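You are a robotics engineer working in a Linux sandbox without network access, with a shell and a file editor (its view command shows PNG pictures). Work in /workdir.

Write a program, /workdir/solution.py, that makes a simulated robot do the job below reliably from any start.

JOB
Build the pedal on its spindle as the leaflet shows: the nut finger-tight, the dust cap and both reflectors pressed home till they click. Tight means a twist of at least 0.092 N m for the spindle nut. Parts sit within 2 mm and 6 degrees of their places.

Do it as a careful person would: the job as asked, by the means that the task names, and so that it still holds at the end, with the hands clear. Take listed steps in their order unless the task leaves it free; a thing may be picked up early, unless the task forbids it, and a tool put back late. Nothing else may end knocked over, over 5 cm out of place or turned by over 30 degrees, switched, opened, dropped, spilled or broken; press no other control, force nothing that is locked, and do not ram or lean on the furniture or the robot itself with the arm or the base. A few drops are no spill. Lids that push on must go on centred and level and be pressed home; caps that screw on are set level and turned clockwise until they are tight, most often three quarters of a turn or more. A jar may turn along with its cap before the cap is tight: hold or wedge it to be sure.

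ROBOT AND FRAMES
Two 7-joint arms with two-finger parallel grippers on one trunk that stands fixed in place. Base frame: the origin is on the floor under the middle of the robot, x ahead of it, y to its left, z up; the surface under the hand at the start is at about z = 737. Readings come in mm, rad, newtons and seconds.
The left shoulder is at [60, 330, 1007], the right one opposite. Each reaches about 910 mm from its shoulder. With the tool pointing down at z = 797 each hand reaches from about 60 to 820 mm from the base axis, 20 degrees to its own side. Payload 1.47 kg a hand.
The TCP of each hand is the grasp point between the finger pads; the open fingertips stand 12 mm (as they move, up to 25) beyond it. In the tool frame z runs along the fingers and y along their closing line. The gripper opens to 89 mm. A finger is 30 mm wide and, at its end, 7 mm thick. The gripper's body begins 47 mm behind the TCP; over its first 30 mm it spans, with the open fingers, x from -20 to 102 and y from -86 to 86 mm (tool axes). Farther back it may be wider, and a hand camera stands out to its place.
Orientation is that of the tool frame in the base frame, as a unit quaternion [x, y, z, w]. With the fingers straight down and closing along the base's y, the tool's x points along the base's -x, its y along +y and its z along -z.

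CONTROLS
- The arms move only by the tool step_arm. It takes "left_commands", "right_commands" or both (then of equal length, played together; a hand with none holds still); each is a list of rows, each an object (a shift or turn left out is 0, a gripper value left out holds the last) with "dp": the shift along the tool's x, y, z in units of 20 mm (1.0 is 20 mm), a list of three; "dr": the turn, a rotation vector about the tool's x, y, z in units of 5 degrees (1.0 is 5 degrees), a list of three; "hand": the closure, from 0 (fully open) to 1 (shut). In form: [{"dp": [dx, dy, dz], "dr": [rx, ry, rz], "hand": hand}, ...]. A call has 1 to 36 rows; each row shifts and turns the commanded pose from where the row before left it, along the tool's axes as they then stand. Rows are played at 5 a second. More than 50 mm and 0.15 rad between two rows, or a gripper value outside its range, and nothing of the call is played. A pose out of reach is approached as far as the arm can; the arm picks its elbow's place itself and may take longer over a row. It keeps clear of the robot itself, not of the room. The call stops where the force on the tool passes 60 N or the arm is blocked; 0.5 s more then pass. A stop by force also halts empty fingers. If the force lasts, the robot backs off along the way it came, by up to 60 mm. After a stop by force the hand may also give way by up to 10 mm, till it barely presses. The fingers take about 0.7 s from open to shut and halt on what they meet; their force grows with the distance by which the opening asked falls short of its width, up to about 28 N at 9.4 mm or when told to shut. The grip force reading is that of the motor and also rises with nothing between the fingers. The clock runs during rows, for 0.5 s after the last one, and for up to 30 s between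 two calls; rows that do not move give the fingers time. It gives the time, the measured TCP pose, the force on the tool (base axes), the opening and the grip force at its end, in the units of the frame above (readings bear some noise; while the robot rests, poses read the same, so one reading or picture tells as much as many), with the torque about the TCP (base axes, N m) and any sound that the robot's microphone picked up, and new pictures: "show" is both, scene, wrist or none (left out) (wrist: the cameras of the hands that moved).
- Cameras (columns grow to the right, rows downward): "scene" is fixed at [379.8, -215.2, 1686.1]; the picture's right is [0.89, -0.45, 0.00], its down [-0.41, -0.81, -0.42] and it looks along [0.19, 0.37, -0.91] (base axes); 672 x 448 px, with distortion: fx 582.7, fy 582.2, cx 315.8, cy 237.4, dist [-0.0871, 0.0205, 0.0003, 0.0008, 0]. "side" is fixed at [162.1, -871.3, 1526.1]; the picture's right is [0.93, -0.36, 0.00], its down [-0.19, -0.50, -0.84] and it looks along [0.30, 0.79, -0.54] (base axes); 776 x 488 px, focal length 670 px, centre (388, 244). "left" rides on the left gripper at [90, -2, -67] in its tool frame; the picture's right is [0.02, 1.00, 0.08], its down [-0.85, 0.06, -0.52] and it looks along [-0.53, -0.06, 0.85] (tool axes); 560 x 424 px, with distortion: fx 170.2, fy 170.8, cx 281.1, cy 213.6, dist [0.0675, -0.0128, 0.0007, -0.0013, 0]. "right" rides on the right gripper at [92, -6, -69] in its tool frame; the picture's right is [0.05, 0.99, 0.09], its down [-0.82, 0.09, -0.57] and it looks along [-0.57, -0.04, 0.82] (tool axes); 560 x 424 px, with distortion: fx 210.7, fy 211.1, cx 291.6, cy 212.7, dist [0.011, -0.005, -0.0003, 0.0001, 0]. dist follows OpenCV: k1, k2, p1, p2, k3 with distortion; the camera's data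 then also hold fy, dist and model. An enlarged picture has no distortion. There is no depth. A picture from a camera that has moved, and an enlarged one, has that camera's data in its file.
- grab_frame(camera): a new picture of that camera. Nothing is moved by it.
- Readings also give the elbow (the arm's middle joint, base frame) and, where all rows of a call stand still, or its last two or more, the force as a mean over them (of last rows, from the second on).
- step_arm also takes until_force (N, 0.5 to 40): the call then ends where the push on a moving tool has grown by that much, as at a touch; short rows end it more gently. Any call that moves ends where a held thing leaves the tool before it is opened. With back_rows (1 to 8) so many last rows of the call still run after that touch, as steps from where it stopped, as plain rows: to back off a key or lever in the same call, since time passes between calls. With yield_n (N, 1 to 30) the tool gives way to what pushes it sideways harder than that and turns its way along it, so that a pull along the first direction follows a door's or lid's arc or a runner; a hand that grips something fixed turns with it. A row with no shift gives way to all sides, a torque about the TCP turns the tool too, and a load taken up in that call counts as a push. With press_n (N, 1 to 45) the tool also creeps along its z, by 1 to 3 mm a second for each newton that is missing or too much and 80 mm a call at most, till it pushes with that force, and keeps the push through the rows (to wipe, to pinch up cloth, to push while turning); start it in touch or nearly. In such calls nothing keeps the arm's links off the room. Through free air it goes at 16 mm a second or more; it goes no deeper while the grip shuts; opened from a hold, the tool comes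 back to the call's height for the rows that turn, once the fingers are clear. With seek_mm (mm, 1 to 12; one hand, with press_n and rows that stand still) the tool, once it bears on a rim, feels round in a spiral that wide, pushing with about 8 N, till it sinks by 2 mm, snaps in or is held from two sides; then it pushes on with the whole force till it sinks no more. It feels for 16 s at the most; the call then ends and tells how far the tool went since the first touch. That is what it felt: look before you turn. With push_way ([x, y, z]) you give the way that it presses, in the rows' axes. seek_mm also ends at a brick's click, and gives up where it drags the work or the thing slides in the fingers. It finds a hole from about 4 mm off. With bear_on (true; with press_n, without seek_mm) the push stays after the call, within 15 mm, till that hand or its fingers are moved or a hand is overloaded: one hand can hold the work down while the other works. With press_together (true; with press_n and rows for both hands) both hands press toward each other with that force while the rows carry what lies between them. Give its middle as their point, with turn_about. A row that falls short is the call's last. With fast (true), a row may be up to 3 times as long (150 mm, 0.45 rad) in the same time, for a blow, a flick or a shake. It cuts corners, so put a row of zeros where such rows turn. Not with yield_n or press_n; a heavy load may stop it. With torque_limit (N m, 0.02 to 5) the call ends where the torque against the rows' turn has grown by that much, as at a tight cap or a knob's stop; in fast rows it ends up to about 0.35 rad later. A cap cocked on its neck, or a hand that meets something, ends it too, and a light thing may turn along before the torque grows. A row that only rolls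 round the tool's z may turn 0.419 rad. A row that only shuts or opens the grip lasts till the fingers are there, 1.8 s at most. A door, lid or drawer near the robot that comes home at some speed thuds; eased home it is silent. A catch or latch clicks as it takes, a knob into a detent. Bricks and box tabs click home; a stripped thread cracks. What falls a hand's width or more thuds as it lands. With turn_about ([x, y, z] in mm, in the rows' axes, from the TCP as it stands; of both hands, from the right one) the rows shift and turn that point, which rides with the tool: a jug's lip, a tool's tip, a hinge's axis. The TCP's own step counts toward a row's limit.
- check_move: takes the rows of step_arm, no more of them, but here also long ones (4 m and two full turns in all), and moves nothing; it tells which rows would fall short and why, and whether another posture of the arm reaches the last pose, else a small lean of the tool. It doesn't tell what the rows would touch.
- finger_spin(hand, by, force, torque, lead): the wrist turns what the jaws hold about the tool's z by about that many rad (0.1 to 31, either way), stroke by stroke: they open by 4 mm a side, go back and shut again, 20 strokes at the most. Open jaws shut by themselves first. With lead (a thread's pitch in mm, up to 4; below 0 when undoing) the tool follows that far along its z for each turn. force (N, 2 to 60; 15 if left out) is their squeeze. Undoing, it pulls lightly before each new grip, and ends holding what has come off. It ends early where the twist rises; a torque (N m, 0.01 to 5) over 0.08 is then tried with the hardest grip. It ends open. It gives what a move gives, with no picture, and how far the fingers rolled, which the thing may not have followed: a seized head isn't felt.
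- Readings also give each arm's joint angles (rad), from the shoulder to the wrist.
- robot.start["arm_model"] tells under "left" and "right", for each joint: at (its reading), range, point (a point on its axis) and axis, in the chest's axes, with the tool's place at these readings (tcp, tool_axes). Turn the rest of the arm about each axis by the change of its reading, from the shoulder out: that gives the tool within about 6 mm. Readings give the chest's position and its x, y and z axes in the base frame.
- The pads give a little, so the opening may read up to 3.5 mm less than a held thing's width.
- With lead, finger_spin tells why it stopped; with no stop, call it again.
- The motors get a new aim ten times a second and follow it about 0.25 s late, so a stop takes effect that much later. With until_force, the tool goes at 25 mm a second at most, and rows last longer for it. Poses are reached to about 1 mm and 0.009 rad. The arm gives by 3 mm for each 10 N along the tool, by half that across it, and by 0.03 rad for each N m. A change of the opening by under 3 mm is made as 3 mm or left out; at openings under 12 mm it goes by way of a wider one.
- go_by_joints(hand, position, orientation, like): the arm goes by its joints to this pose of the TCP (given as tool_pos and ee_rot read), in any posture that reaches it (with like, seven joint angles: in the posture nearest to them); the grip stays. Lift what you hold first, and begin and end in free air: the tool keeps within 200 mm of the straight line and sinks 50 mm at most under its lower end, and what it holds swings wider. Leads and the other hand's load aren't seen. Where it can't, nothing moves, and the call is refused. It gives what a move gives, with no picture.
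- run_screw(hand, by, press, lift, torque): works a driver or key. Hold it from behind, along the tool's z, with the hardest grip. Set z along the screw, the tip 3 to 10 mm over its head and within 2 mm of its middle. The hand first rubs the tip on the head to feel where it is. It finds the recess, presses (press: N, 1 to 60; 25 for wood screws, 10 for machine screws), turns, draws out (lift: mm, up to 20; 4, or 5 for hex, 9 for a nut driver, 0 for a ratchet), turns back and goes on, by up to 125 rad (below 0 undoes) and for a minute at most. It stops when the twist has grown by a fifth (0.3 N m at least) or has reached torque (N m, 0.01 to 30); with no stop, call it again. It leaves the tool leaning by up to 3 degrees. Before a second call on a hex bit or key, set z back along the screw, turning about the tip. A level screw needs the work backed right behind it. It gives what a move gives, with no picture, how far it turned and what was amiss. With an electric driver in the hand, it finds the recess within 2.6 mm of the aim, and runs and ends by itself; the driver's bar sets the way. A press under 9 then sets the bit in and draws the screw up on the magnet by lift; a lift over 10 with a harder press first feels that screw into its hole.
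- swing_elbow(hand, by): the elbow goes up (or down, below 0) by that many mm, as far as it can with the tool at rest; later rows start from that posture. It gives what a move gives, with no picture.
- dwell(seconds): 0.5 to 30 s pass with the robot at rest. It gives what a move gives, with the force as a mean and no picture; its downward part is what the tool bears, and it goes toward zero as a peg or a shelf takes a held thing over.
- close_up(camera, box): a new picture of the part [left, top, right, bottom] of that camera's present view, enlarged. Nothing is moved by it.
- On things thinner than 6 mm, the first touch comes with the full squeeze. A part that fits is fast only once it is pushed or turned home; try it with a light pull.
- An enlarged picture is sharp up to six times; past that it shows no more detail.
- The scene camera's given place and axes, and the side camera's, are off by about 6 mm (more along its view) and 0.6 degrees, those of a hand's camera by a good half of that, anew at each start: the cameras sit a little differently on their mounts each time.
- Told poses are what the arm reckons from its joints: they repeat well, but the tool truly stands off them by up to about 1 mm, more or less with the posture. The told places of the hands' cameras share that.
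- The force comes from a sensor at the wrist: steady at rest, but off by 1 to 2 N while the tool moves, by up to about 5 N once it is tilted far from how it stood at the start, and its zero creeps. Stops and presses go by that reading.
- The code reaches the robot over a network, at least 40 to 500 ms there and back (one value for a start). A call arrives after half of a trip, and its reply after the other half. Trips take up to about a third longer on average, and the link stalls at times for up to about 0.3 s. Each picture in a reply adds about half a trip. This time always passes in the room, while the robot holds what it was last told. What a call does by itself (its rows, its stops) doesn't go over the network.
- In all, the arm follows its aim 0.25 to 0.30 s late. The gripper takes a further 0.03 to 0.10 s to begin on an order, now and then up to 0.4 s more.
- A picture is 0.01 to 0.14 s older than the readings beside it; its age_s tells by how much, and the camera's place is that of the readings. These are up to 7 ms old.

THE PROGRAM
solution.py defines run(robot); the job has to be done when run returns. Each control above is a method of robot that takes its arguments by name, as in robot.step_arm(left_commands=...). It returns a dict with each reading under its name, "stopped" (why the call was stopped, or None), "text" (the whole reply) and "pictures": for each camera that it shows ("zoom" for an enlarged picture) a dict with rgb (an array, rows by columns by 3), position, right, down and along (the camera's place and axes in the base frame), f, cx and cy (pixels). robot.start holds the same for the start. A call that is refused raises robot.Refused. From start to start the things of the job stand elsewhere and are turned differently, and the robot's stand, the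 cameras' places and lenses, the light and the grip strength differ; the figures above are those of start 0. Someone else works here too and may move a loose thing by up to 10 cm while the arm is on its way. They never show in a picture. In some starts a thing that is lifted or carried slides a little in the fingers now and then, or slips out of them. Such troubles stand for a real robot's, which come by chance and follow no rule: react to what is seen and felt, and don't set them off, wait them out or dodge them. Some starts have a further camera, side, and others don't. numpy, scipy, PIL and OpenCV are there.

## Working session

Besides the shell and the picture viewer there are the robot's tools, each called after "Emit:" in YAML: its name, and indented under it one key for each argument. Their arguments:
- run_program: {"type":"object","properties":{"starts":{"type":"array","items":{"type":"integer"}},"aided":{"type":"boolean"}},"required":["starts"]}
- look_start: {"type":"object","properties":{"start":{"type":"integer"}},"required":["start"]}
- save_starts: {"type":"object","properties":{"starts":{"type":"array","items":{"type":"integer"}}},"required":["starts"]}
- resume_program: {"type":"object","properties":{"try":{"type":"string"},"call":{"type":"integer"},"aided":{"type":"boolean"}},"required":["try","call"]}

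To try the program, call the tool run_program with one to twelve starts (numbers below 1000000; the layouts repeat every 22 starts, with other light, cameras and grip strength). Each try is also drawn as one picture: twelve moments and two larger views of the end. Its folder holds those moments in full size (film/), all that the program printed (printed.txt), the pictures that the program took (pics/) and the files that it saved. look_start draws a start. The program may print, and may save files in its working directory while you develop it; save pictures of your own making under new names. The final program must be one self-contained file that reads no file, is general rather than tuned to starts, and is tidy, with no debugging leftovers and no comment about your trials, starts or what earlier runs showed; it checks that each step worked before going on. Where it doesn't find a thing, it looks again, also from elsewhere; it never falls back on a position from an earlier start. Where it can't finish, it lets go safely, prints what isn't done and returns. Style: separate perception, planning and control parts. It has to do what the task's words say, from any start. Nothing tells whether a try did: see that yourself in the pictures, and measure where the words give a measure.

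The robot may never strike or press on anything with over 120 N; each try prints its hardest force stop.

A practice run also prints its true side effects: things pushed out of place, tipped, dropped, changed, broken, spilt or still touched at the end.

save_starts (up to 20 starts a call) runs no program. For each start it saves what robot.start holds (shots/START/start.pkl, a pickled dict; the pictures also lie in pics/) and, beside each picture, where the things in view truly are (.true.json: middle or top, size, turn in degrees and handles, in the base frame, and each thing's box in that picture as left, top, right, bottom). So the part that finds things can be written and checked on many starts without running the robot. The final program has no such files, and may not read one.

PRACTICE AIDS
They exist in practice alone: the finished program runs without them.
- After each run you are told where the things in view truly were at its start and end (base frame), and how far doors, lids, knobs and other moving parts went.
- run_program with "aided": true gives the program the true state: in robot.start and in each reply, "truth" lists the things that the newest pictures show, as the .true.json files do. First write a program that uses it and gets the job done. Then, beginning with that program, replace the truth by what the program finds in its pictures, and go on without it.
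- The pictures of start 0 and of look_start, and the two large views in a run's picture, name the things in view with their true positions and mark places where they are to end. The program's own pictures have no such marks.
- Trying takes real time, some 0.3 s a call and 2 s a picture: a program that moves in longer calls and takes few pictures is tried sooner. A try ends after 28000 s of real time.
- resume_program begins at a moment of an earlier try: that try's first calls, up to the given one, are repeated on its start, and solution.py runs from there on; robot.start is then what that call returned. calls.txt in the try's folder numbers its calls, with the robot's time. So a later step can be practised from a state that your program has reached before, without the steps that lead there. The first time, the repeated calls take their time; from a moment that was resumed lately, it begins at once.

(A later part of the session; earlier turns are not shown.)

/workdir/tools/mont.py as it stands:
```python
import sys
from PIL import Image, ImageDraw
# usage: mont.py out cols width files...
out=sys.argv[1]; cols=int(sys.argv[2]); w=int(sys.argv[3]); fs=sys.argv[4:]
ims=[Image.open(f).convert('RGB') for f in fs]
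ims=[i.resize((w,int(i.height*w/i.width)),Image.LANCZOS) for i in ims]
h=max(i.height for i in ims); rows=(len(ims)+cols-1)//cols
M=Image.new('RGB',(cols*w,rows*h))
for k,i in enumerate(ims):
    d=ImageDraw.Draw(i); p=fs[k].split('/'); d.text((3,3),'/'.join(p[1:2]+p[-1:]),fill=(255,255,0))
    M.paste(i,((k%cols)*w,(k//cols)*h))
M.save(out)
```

View /tmp/m1.png

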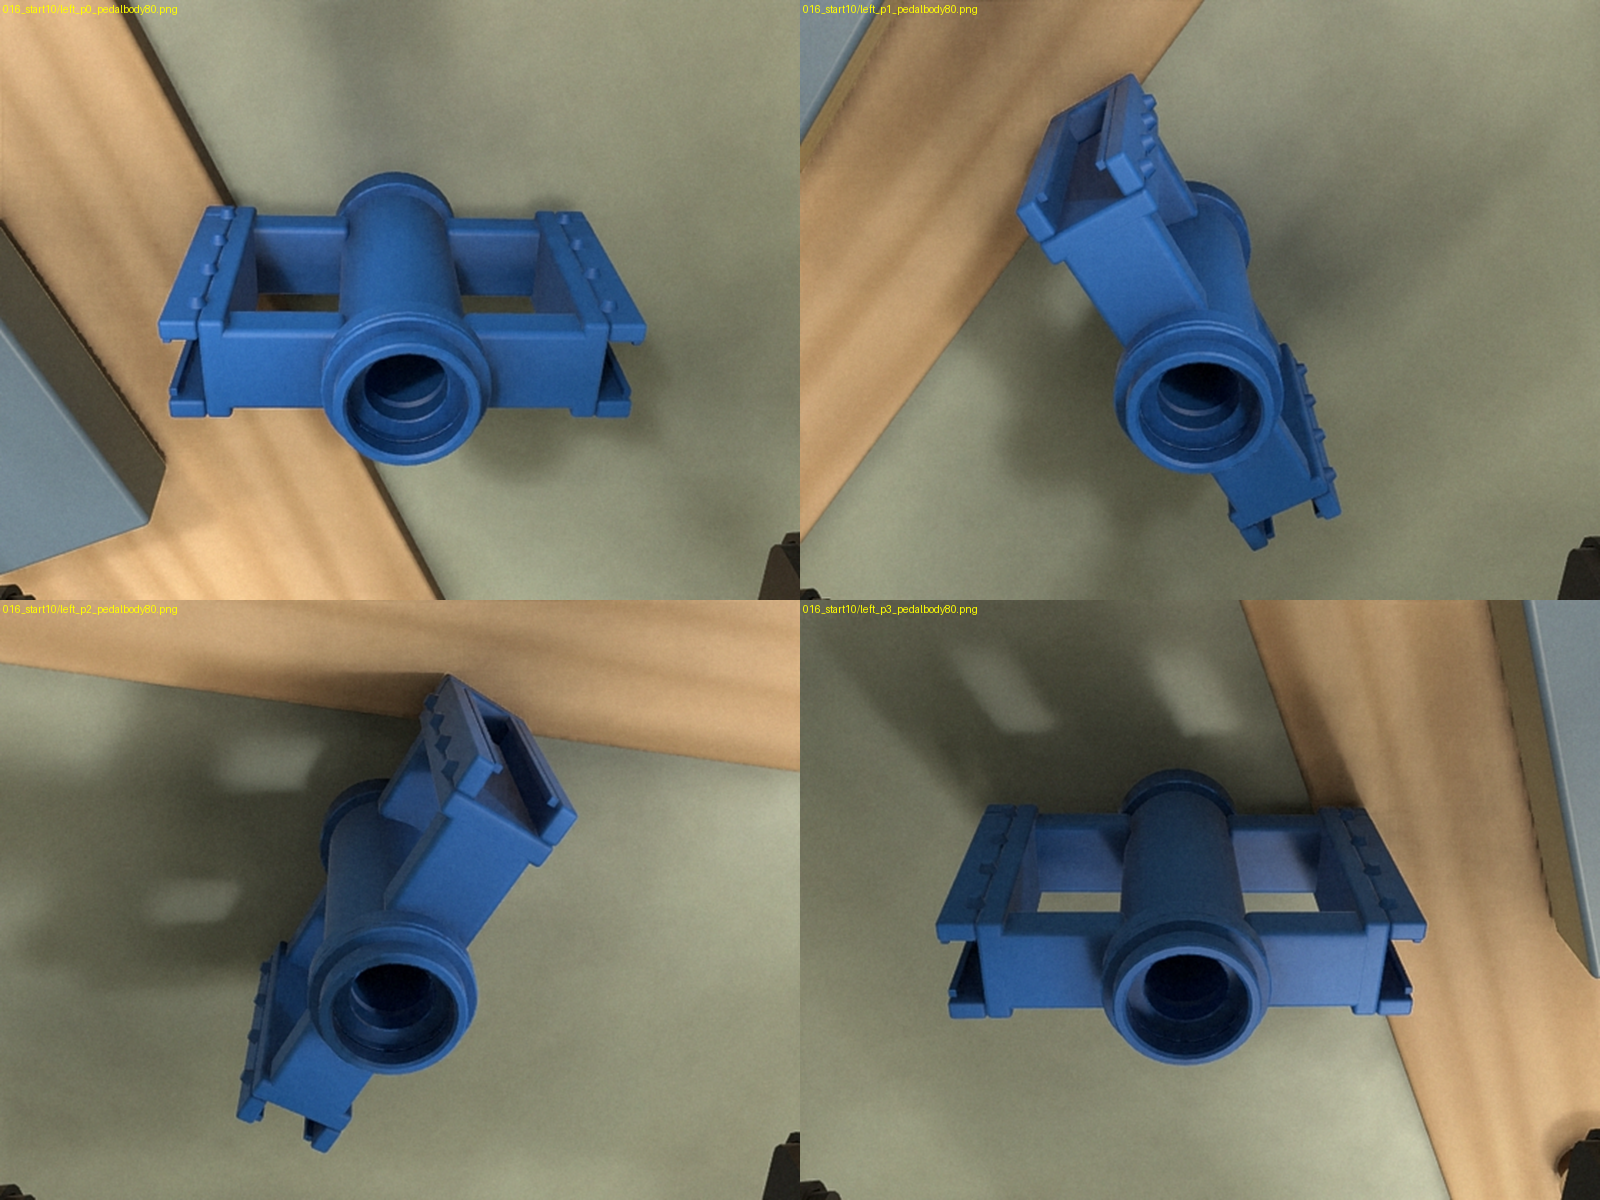

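View /tmp/m2.png

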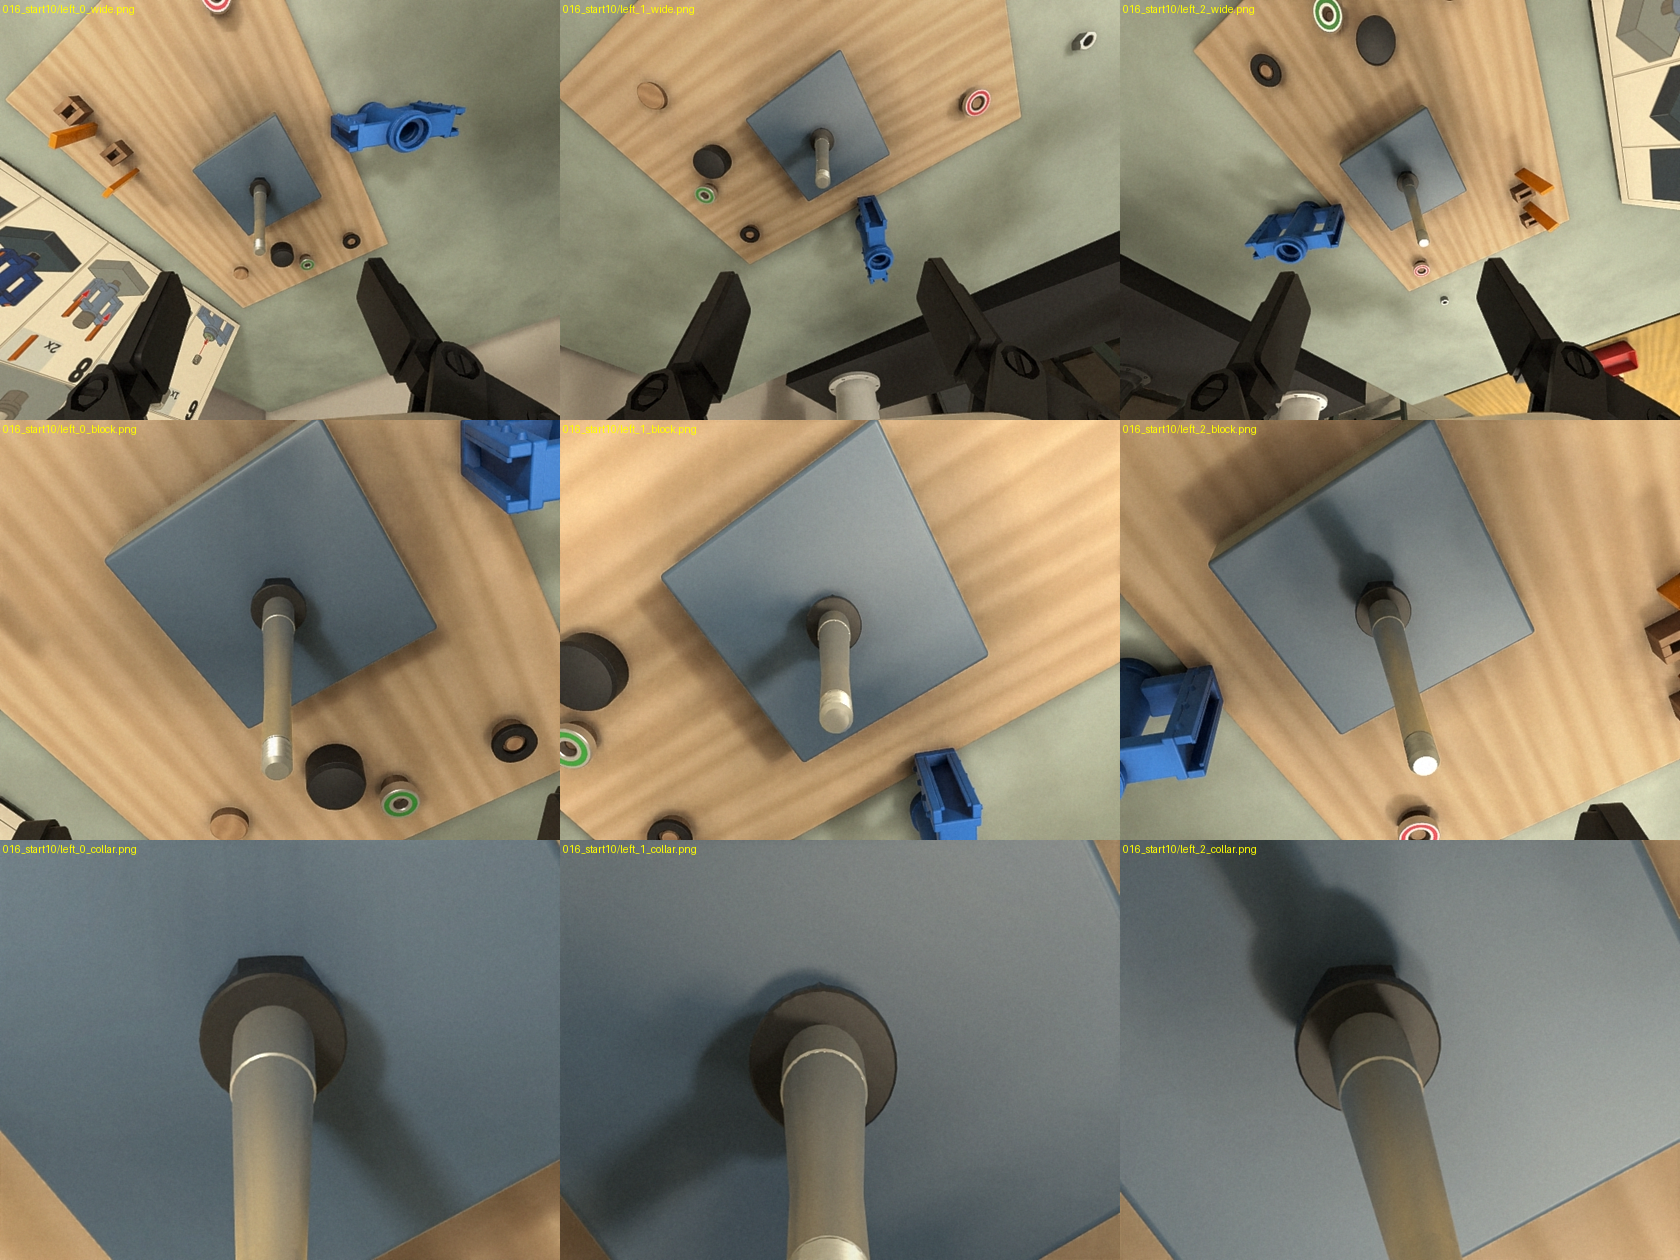

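```bash
cd /workdir && R=runs/016_start10; Q=runs/016_start0; python3 tools/mont.py /tmp/m1.png 4 450 $R/*_p?_[dgrs]*.png $R/*_p?_pedal[sr]*.png $R/left_[01]_tip.png; python3 tools/mont.py /tmp/m2.png 3 560 $Q/*_p?_pedalbody*.png $Q/left_f*.png $Q/right_f30.png $Q/right_f89_1.png; python3 tools/mont.py /tmp/m3.png 4 450 $Q/grip?.png $Q/gripz?.png
```

```text
(no output)
```

View /tmp/m1.png

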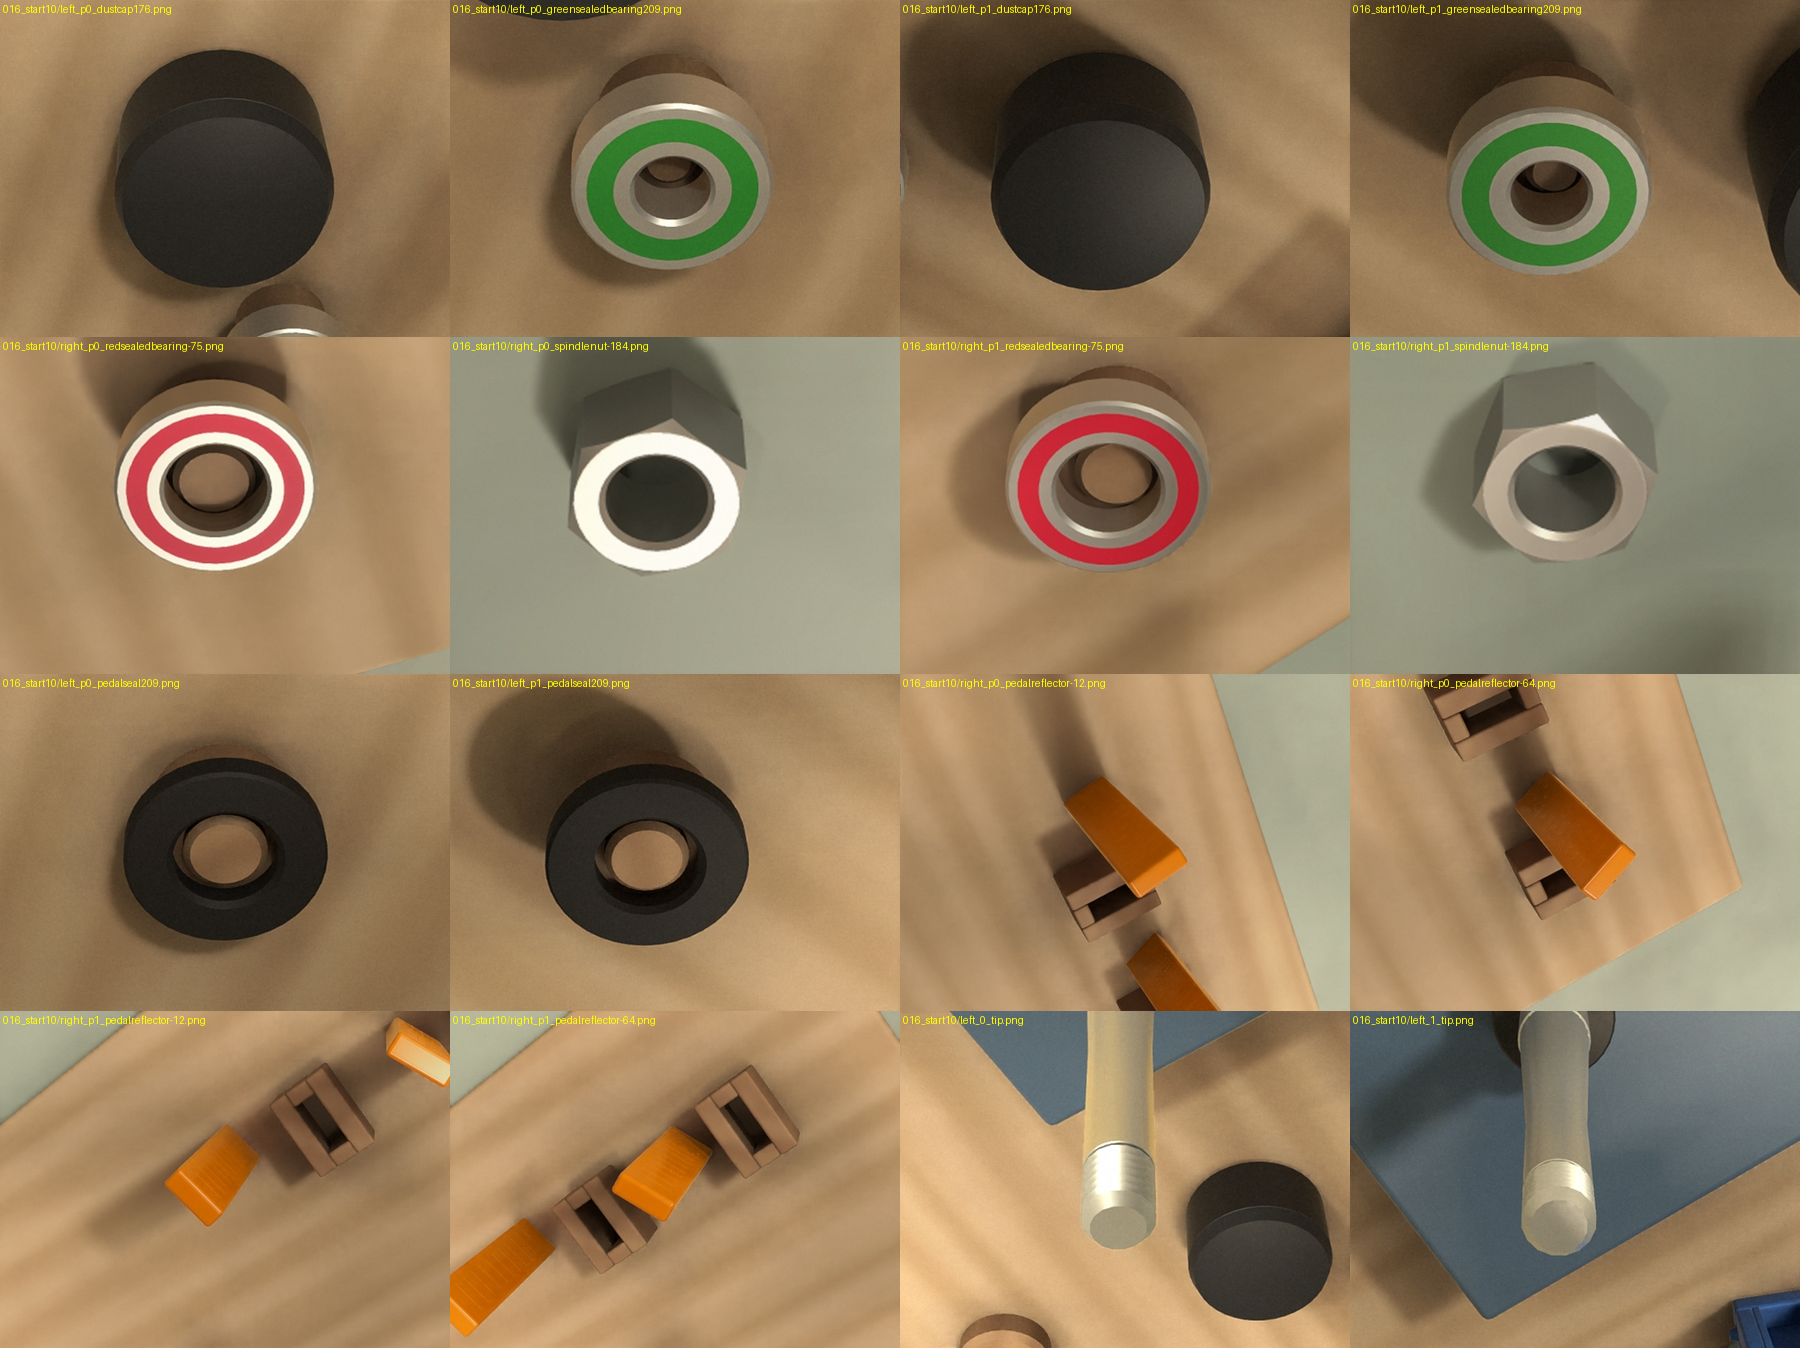

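View /tmp/m2.png

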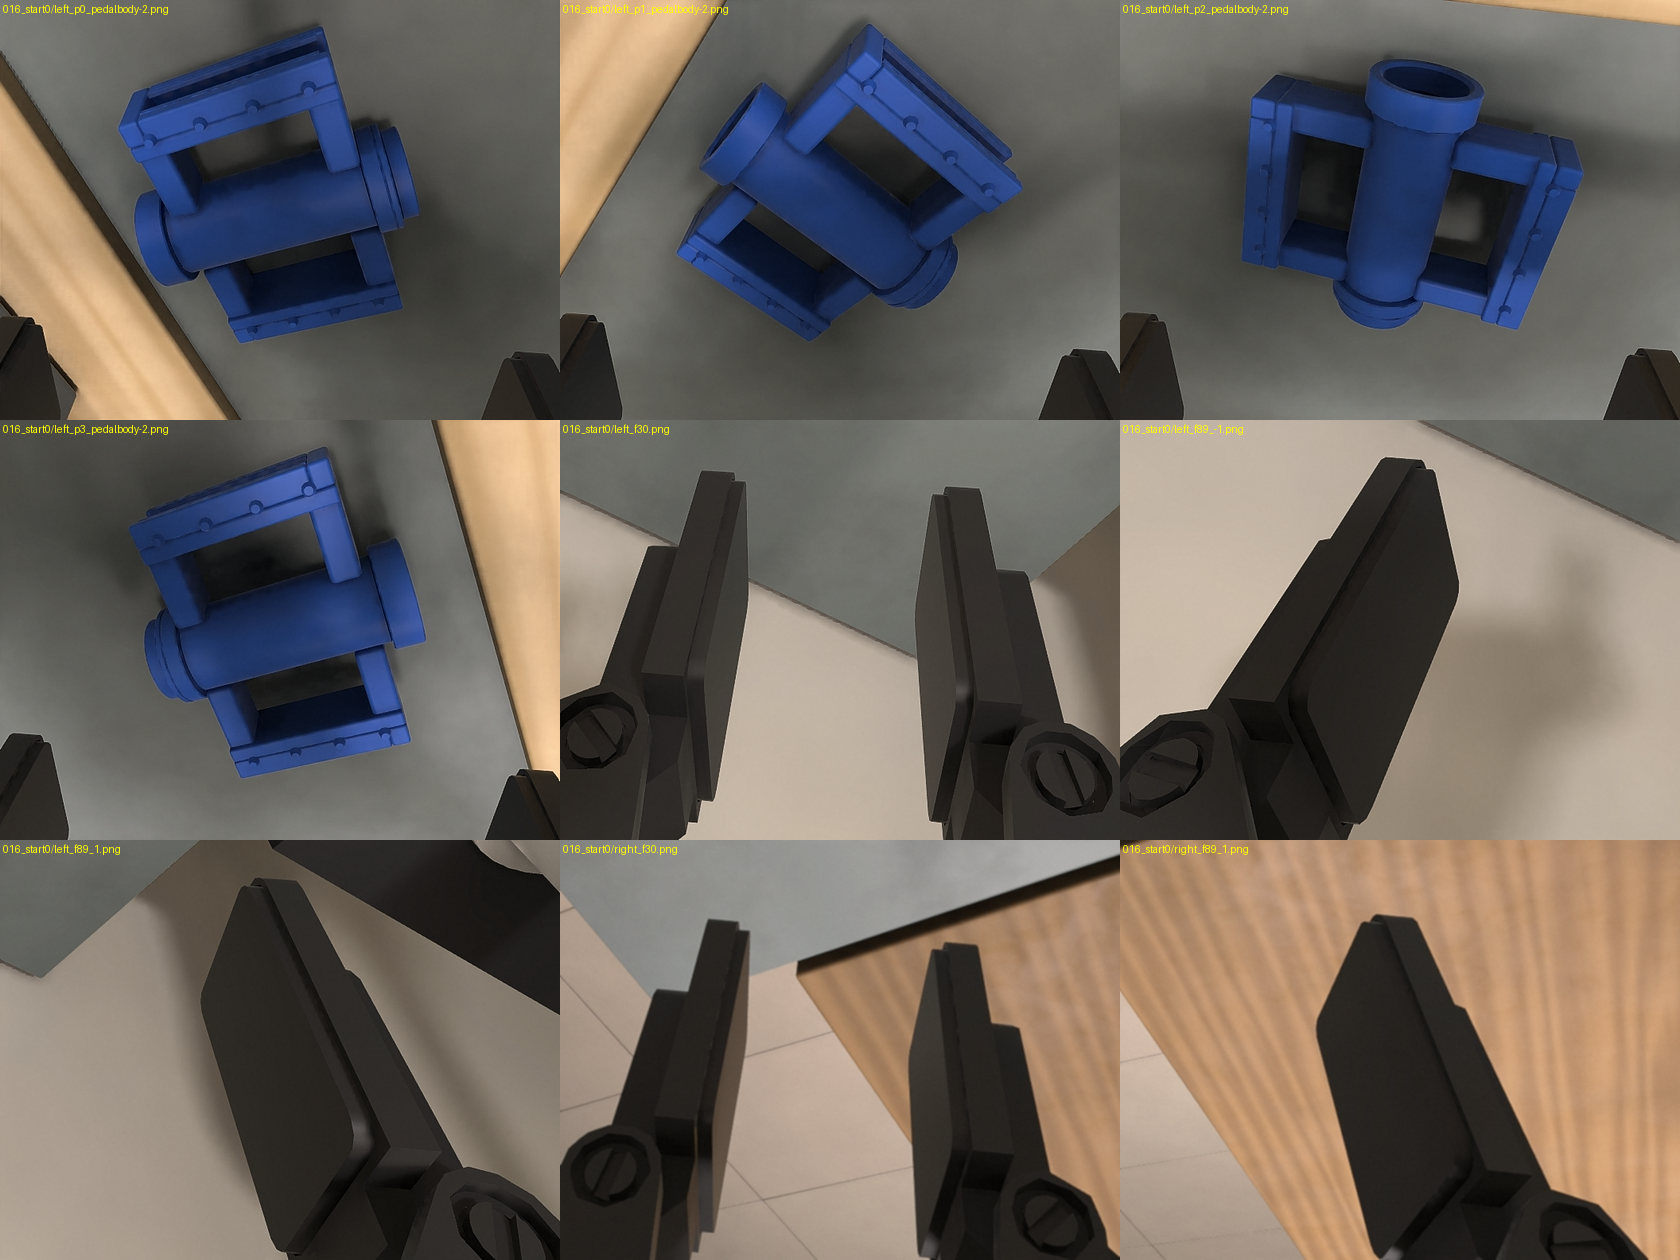

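View /tmp/m3.png

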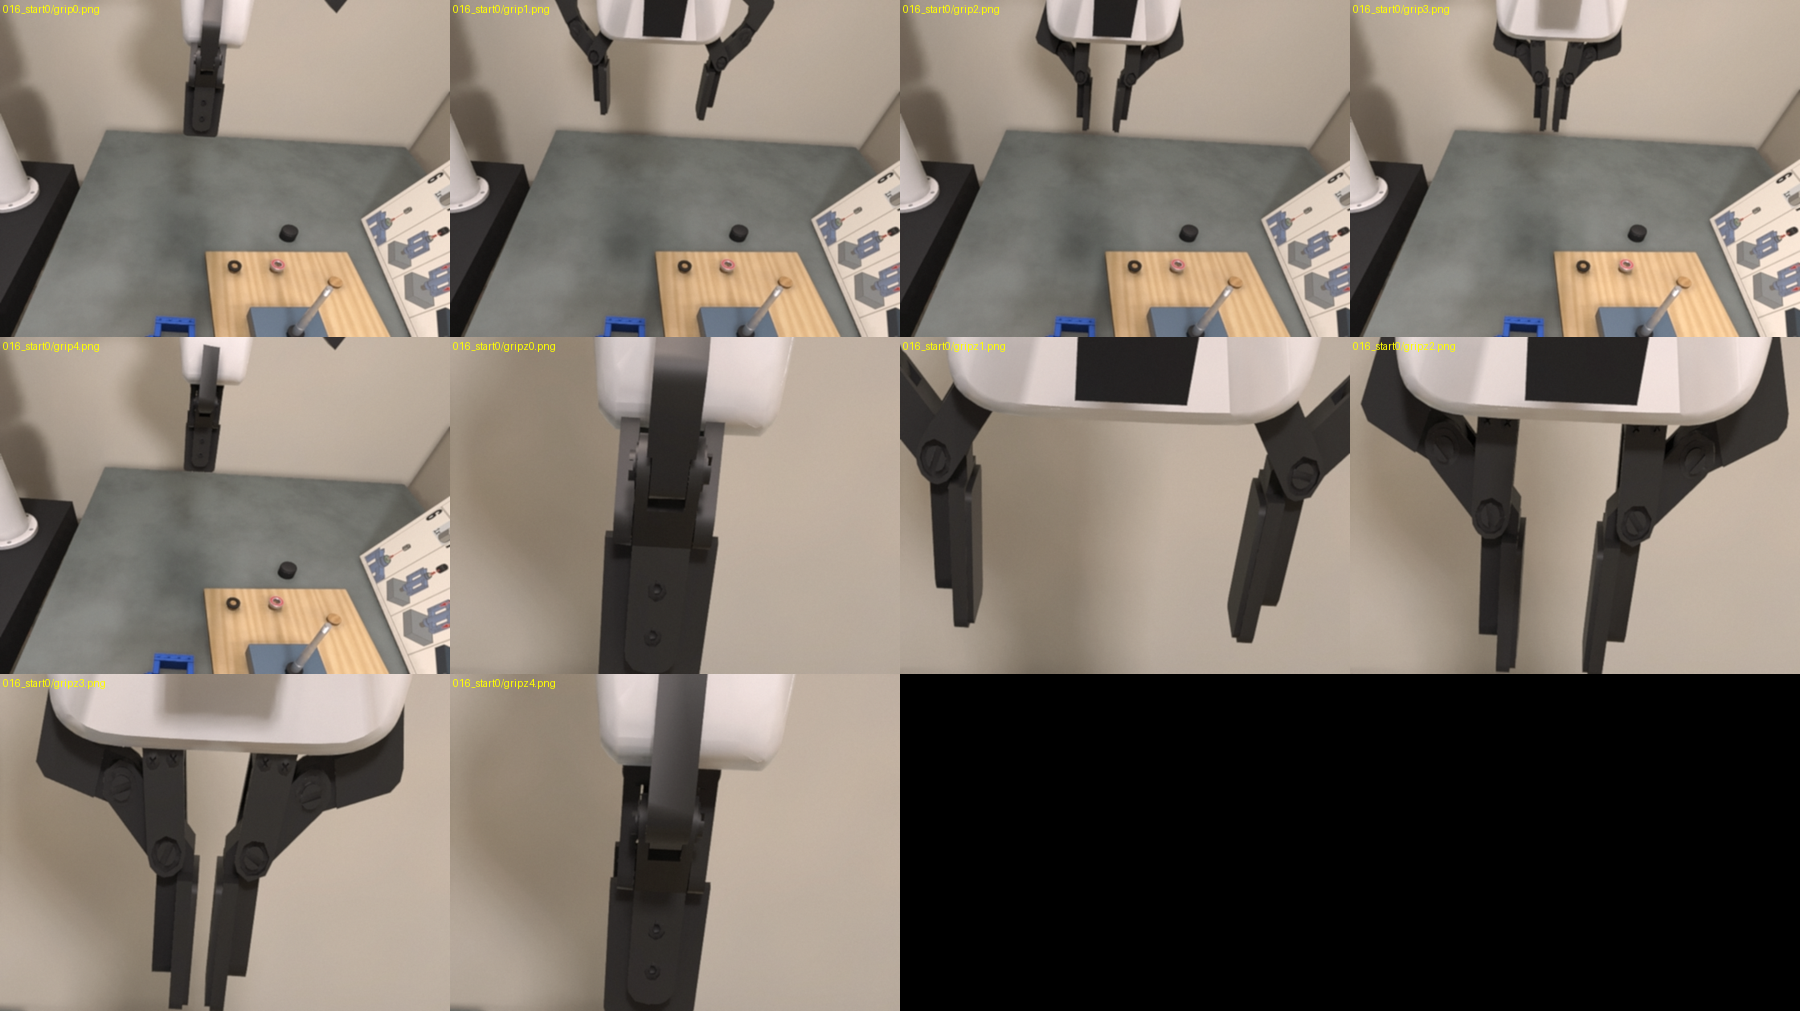

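```bash
cd /workdir && python3 - <<'E'
import pickle,json,glob,numpy as np
np.set_printoptions(precision=1,suppress=True,linewidth=200)
s=pickle.load(open('runs/016_start10/start.pkl','rb'))
print(s.keys()); print(s['arm_model'])
for t in s['truth']: print(t)
for i in range(20):
    T={}
    for f in glob.glob(f'shots/{i}/pics/*.true.json'):
        d=json.load(open(f))
        for t in (d if isinstance(d,list) else d['things']):
            T.setdefault(t['name'],[])
            if t['centre'] not in [u['centre'] for u in T[t['name']]]: T[t['name']].append(t)
    b=T['spindle block'][0]; c=np.array(b['centre'][:2]); a=np.radians(T['pedal board'][0]['yaw']+90); sc=max(T['pedal board'][0]['size'])/380
    R=np.array([[np.cos(a),np.sin(a)],[-np.sin(a),np.cos(a)]])
    print(i,c,round(np.degrees(a)),round(sc,3),*[ (n[:9],(R@(np.array(t['centre'][:2])-c)/sc).round().tolist()) for n in ('pedal seal','red sealed bearing','green sealed bearing','pedal reflector') for t in T.get(n,[])], [(t['centre'],t['yaw'],t['size']) for t in T['pedal leaflet']])
E
```

```text
dict_keys(['stopped', 'text', 'time_s', 'left_tool_pos', 'left_ee_rot', 'left_wrist_force', 'left_torque', 'left_gripper_width', 'left_grasp_force', 'left_joint angles', 'left_elbow', 'right_tool_pos', 'right_ee_rot', 'right_wrist_force', 'right_torque', 'right_gripper_width', 'right_grasp_force', 'right_joint angles', 'right_elbow', 'chest position', 'chest axes', 'truth', 'pictures', 'arm_model'])
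{'left': {'at': [1.27112, -0.40265, -0.73548, 2.09335, -0.27349, 1.36589, -2.50612], 'range': [[-3.05433, 3.05433], [-2.02458, 2.05949], [-3.05433, 3.05433], [-0.05236, 3.15905], [-3.05433, 3.05433], [-1.65806, 3.10669], [-3.05433, 3.05433]], 'point': [[60.0, 330.0, 0.0], [60.0, 330.0, 0.0], [26.1, 439.7, 269.6], [70.3, 415.9, 284.8], [365.0, 224.8, 286.8], [365.0, 224.8, 286.8], [425.9, 180.0, 189.5]], 'axis': [[0.0, 0.0, -1.0], [0.9554, 0.2952, 0.0], [0.1157, -0.3743, -0.9201], [0.5262, 0.8087, -0.2629], [-0.7877, 0.58, 0.2075], [0.5932, 0.8051, 0.0013], [0.0025, -0.0035, 1.0]], 'slides': [False, False, False, False, False, False, False], 'tcp': [425.5, 180.6, 39.7], 'tool_axes': [[-1.0, -0.0005, 0.0025], [-0.0004, 1.0, 0.0035], [-0.0025, 0.0035, -1.0]]}, 'right': {'at': [1.06099, -0.44942, -0.39008, 2.05216, -0.16633, 1.50936, -2.42531], 'range': [[-3.05433, 3.05433], [-2.02458, 2.05949], [-3.05433, 3.05433], [-0.05236, 3.15905], [-3.05433, 3.05433], [-1.65806, 3.10669], [-3.05433, 3.05433]], 'point': [[60.0, -330.0, 0.0], [60.0, -330.0, 0.0], [-2.1, -441.1, 263.9], [36.6, -412.7, 285.0], [306.4, -194.7, 340.5], [306.4, -194.7, 340.5], [363.7, -144.8, 243.5]], 'axis': [[0.0, 0.0, 1.0], [-0.8728, 0.488, 0.0], [-0.212, -0.3792, 0.9007], [-0.6401, 0.7503, 0.1652], [0.7527, 0.6556, -0.0609], [-0.6568, 0.7541, -0.0002], [0.0005, 0.0002, -1.0]], 'slides': [False, False, False, False, False, False, False], 'tcp': [363.8, -144.8, 93.7], 'tool_axes': [[-1.0, -0.0002, -0.0005], [-0.0002, 1.0, 0.0002], [0.0005, 0.0002, -1.0]]}}
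{'name': 'pedal seal', 'centre': [550.0, 209.0, 759.0], 'size': [24.0, 24.0, 4.0], 'yaw': -91.0, 'tilt': 0, 'foot_top_z': [757.0, 761.0]}
{'name': 'red sealed bearing', 'centre': [546.0, -75.0, 760.0], 'size': [24.0, 24.0, 6.0], 'yaw': 89.0, 'tilt': 0, 'foot_top_z': [757.0, 763.0]}
{'name': 'pedal body', 'centre': [470.0, 80.0, 778.0], 'size': [91.0, 31.0, 81.0], 'yaw': -24.0, 'tilt': 0, 'foot_top_z': [737.0, 818.0]}
{'name': 'green sealed bearing', 'centre': [618.0, 209.0, 761.0], 'size': [22.0, 22.0, 7.0], 'yaw': -95.0, 'tilt': 0, 'foot_top_z': [757.0, 764.0]}
{'name': 'spindle nut', 'centre': [537.0, -184.0, 742.0], 'size': [15.0, 13.0, 9.0], 'yaw': 121.0, 'tilt': 0, 'foot_top_z': [737.0, 746.0]}
{'name': 'dust cap', 'centre': [640.0, 176.0, 760.0], 'size': [32.0, 32.0, 21.0], 'yaw': -145.0, 'tilt': 0, 'foot_top_z': [749.0, 770.0]}
{'name': 'pedal reflector', 'centre': [715.0, -12.0, 775.0], 'size': [5.0, 13.0, 51.0], 'yaw': 98.0, 'tilt': 0, 'foot_top_z': [749.0, 800.0]}
{'name': 'pedal reflector', 'centre': [711.0, -64.0, 775.0], 'size': [5.0, 13.0, 51.0], 'yaw': 113.0, 'tilt': 0, 'foot_top_z': [749.0, 800.0]}
{'name': 'spindle block', 'centre': [602.0, 66.0, 815.0], 'size': [98.0, 98.0, 131.0], 'yaw': -91.0, 'tilt': 0, 'foot_top_z': [749.0, 880.0]}
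{'name': 'pedal board', 'centre': [631.0, 66.0, 750.0], 'size': [373.0, 255.0, 26.0], 'yaw': -91.0, 'tilt': 0, 'foot_top_z': [737.0, 763.0]}Traceback (most recent call last):
  File "<stdin>", line 15, in <module>
KeyError: 'pedal leaflet'
```

```bash
cd /workdir && python3 tools/mont.py /tmp/m1.png 3 600 shots/{1,3,5,7,9,11}/pics/*scene.png $(ls shots/{1,2,3,4,5,6,7}/pics/*side.png 2>/dev/null| head -3)
```

```text
(no output)
```

View /tmp/m1.png

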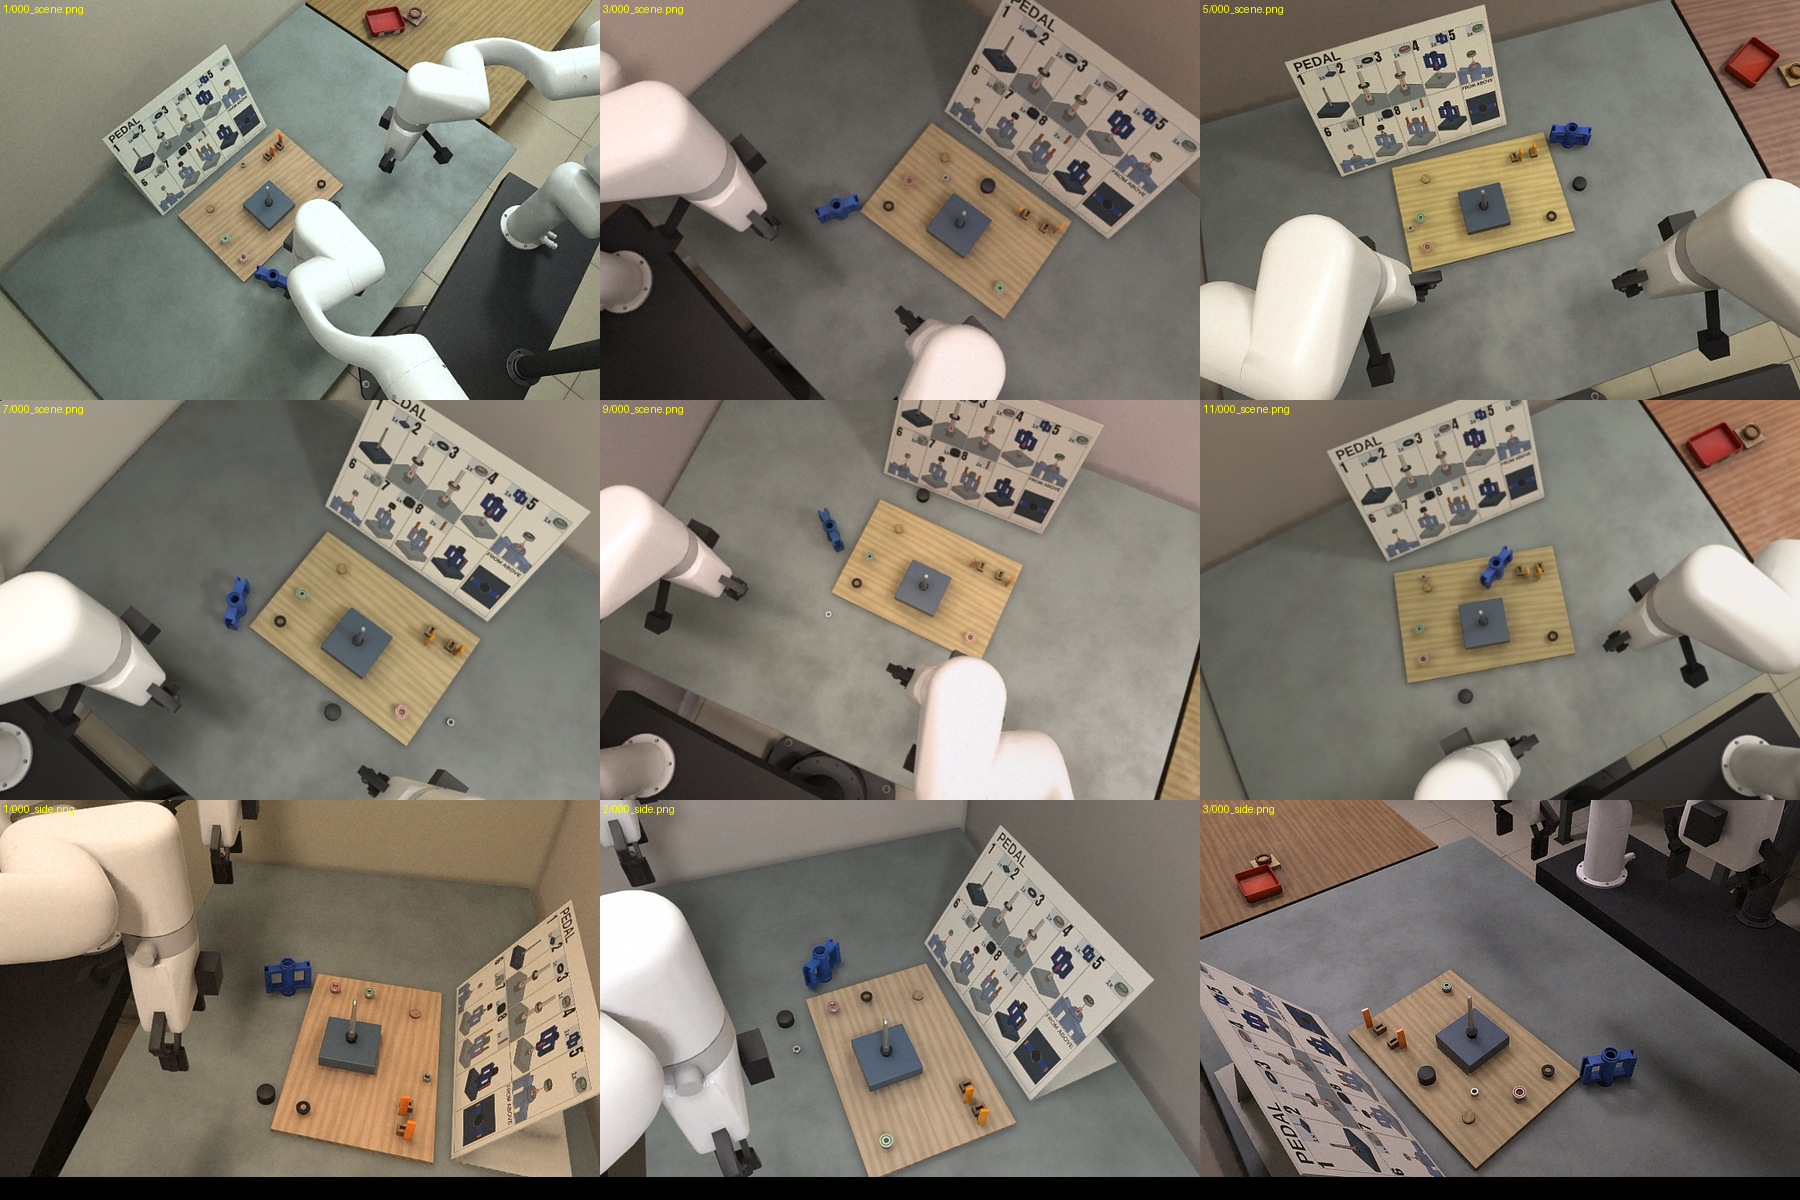

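```bash
cd /workdir && cat > tools/truth.py <<'E'
import json,glob
def shot_truth(i):
    T={}
    for f in glob.glob(f'/workdir/shots/{i}/pics/*.true.json'):
        d=json.load(open(f))
        for t in (d if isinstance(d,list) else d['things']):
            T.setdefault(t['name'],[])
            if t['centre'] not in [u['centre'] for u in T[t['name']]]: T[t['name']].append(t)
    return T
E
python3 - <<'E'
import sys; sys.path.insert(0,'tools')
from truth import *
import numpy as np
np.set_printoptions(precision=1,suppress=True,linewidth=200)
for i in range(20):
    T=shot_truth(i)
    b=T['spindle block'][0]; c=np.array(b['centre'][:2]); a=np.radians(T['pedal board'][0]['yaw']+90); sc=max(T['pedal board'][0]['size'])/380
    R=np.array([[np.cos(a),np.sin(a)],[-np.sin(a),np.cos(a)]])
    print(i,c,round(np.degrees(a)),round(sc,3),*[ (n[:9],(R@(np.array(t['centre'][:2])-c)/sc).round().astype(int).tolist()) for n in ('pedal seal','red sealed bearing','green sealed bearing','pedal reflector') for t in T.get(n,[])])
    print('     ',[(n,t['centre'],t['yaw']) for n in T for t in T[n] if n not in ('pedal seal','red sealed bearing','green sealed bearing','pedal reflector','pedal board','spindle block')])
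E
grep -ril leaflet runs/*/printed.txt start0 | head; sed -n 1,12p runs/016_start10/printed.txt | cut -c1-220; tail -3 runs/016_start10/printed.txt
```

```text
0 [600.  19.] 6 0.997 ('pedal sea', [-55, 145]) ('red seale', [18, 145]) ('green sea', [-56, -145]) ('pedal ref', [86, -102]) ('pedal ref', [128, -138])
      [('pedal body', [441.0, -2.0, 753.0], -88.0), ('spindle nut', [530.0, -114.0, 754.0], -59.0), ('dust cap', [640.0, 265.0, 748.0], -144.0)]
1 [651.  25.] -9 0.997 ('pedal sea', [-55, -147]) ('red seale', [-53, 145]) ('green sea', [16, 145]) ('pedal ref', [105, -117]) ('pedal ref', [117, -161])
      [('pedal body', [524.0, 180.0, 784.0], 14.0), ('spindle nut', [784.0, -33.0, 760.0], -89.0), ('dust cap', [508.0, -80.0, 754.0], -70.0)]
2 [659.   1.] -1 0.982 ('pedal sea', [12, 145]) ('red seale', [-57, 144]) ('green sea', [-55, -146]) ('pedal ref', [99, -127]) ('pedal ref', [105, -170])
      [('pedal body', [616.0, 237.0, 777.0], -144.0), ('spindle nut', [518.0, 87.0, 741.0], 93.0), ('dust cap', [516.0, 159.0, 747.0], 60.0)]
3 [619. -69.] 8 0.932 ('pedal sea', [-54, 145]) ('red seale', [17, 143]) ('green sea', [-56, -145]) ('pedal ref', [101, -86]) ('pedal ref', [118, -174])
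      [('pedal body', [475.0, 119.0, 774.0], 155.0), ('spindle nut', [674.0, 19.0, 752.0], -121.0), ('dust cap', [721.0, -54.0, 757.0], -51.0)]
4 [619. -41.] -3 0.961 ('pedal sea', [-56, 146]) ('red seale', [16, 147]) ('green sea', [-55, -146]) ('pedal ref', [122, -117]) ('pedal ref', [110, -167])
      [('pedal body', [816.0, 156.0, 750.0], -74.0), ('spindle nut', [648.0, -135.0, 750.0], -100.0), ('dust cap', [644.0, 140.0, 756.0], 137.0)]
5 [619.  66.] 1 0.926 ('pedal sea', [-54, -145]) ('red seale', [-55, 145]) ('green sea', [14, 146]) ('pedal ref', [105, -114]) ('pedal ref', [111, -149])
      [('pedal body', [738.0, -156.0, 787.0], -108.0), ('spindle nut', [614.0, 226.0, 764.0], -61.0), ('dust cap', [632.0, -152.0, 758.0], 67.0)]
6 [600. 177.] 3 0.947 ('pedal sea', [-54, -145]) ('red seale', [-56, 145]) ('green sea', [13, 145]) ('pedal ref', [93, -104]) ('pedal ref', [90, -157])
      [('pedal body', [602.0, 356.0, 799.0], 7.0), ('spindle nut', [668.0, 47.0, 765.0], -36.0), ('dust cap', [743.0, 286.0, 771.0], 77.0)]
7 [642. -64.] 1 0.966 ('pedal sea', [-54, 145]) ('red seale', [-56, -145]) ('green sea', [15, 145]) ('pedal ref', [86, -109]) ('pedal ref', [104, -166])
      [('pedal body', [559.0, 157.0, 788.0], 24.0), ('spindle nut', [634.0, -289.0, 753.0], -50.0), ('dust cap', [514.0, -107.0, 759.0], 66.0)]
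runs/003_start2/printed.txt
grip89 left t 9.7 [ 450.2  379.9 1019.9]  F [-0.3, -0.1, 0.1] T [0.01, -0.02, 0.0] w 88.8 0.0 []
grip30 left t 12.8 [ 450.2  379.9 1019.9]  F [-0.2, 0.0, 0.3] T [0.0, -0.03, 0.0] w 30.0 0.0 []
grip89 left t 15.2 [ 450.2  379.9 1019.9]  F [-0.3, -0.1, 0.0] T [0.02, -0.03, 0.0] w 88.5 0.1 []
red sealed bearing 4 Refused('195386 is not a number from 0 to 424')
grip89 right t 143.5 [ 450.1 -380.3 1019.5]  F [0.1, 0.1, -0.3] T [-0.02, 0.02, 0.01] w 88.8 0.1 []
grip30 right t 146.6 [ 450.1 -380.3 1019.5]  F [0.1, 0.1, -0.3] T [-0.02, 0.02, 0.01] w 29.7 0.1 []
grip89 right t 148.9 [ 450.1 -380.3 1019.5]  F [0.1, 0.0, -0.2] T [0.0, 0.01, 0.01] w 88.5 0.0 []
green sealed bearing 4 Refused('-3670542 is not a number from 0 to 560')
fly right t 194.5 [601.2  -4.6 910. ] [ -0.8  -0.6 -20. ] F [0.3, -0.5, -0.2] T [0.06, 0.04, -0.02] w 88.5 0.0 ['right hand out of reach, approached as far as the arm can: row 1 (row 1: the arm is stretched; short by 20.
grip89 left t 273.8 [ 450.   149.9 1000.3]  F [-0.1, 0.0, 0.1] T [0.0, -0.01, 0.01] w 88.5 0.1 []
grip89 left t 280.3 [ 450.4  150.  1000.4]  F [-0.2, 0.0, 0.1] T [0.0, -0.03, 0.0] w 88.5 0.0 []
grip24 left t 284.9 [ 450.4  150.  1000.4]  F [-0.2, -0.1, 0.1] T [0.02, -0.02, 0.0] w 24.4 0.1 []
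grip5 left t 293.8 [ 450.   150.4 1000.4]  F [-0.5, 0.0, 0.2] T [0.01, -0.08, 0.0] w 4.8 0.1 []
grip24 left t 300.4 [ 450.2  150.1 1000.3]  F [-0.3, 0.1, 0.1] T [-0.01, -0.06, 0.0] w 23.5 0.0 []
[450.15 149.9 ] [450.2 150.2]|[450.3 149.8] [450.2 150.1]|[450.45 149.7 ] [450.2 150.1]|[450.6 149.6] [450.2 150.2]|[450.75 149.5 ] [451.3 149.5]|[450.9 149.4] [451.3 149.5]|[451.05 149.3 ] [451.3 149.5]|[451.2 149.2] [451.3 149.5]|[451.35 149.1 ] [451.3 149.5]|[451.5 149. ] [451.3 149.5]|[451.65 148.9 ] [451.3 149.5]|[451.8 148.8] [451.8 149. ]|[451.95 148.7 ] [451.8 148.9]|[452.1 148.6] [451.8 149. ]|[452.25 148.5 ] [451.8 149. ]|[452.4 148.4] [451.8 149. ]|real 205.1498146057129Traceback (most recent call last):
  File "<stdin>", line 7, in <module>
KeyError: 'pedal board'
```

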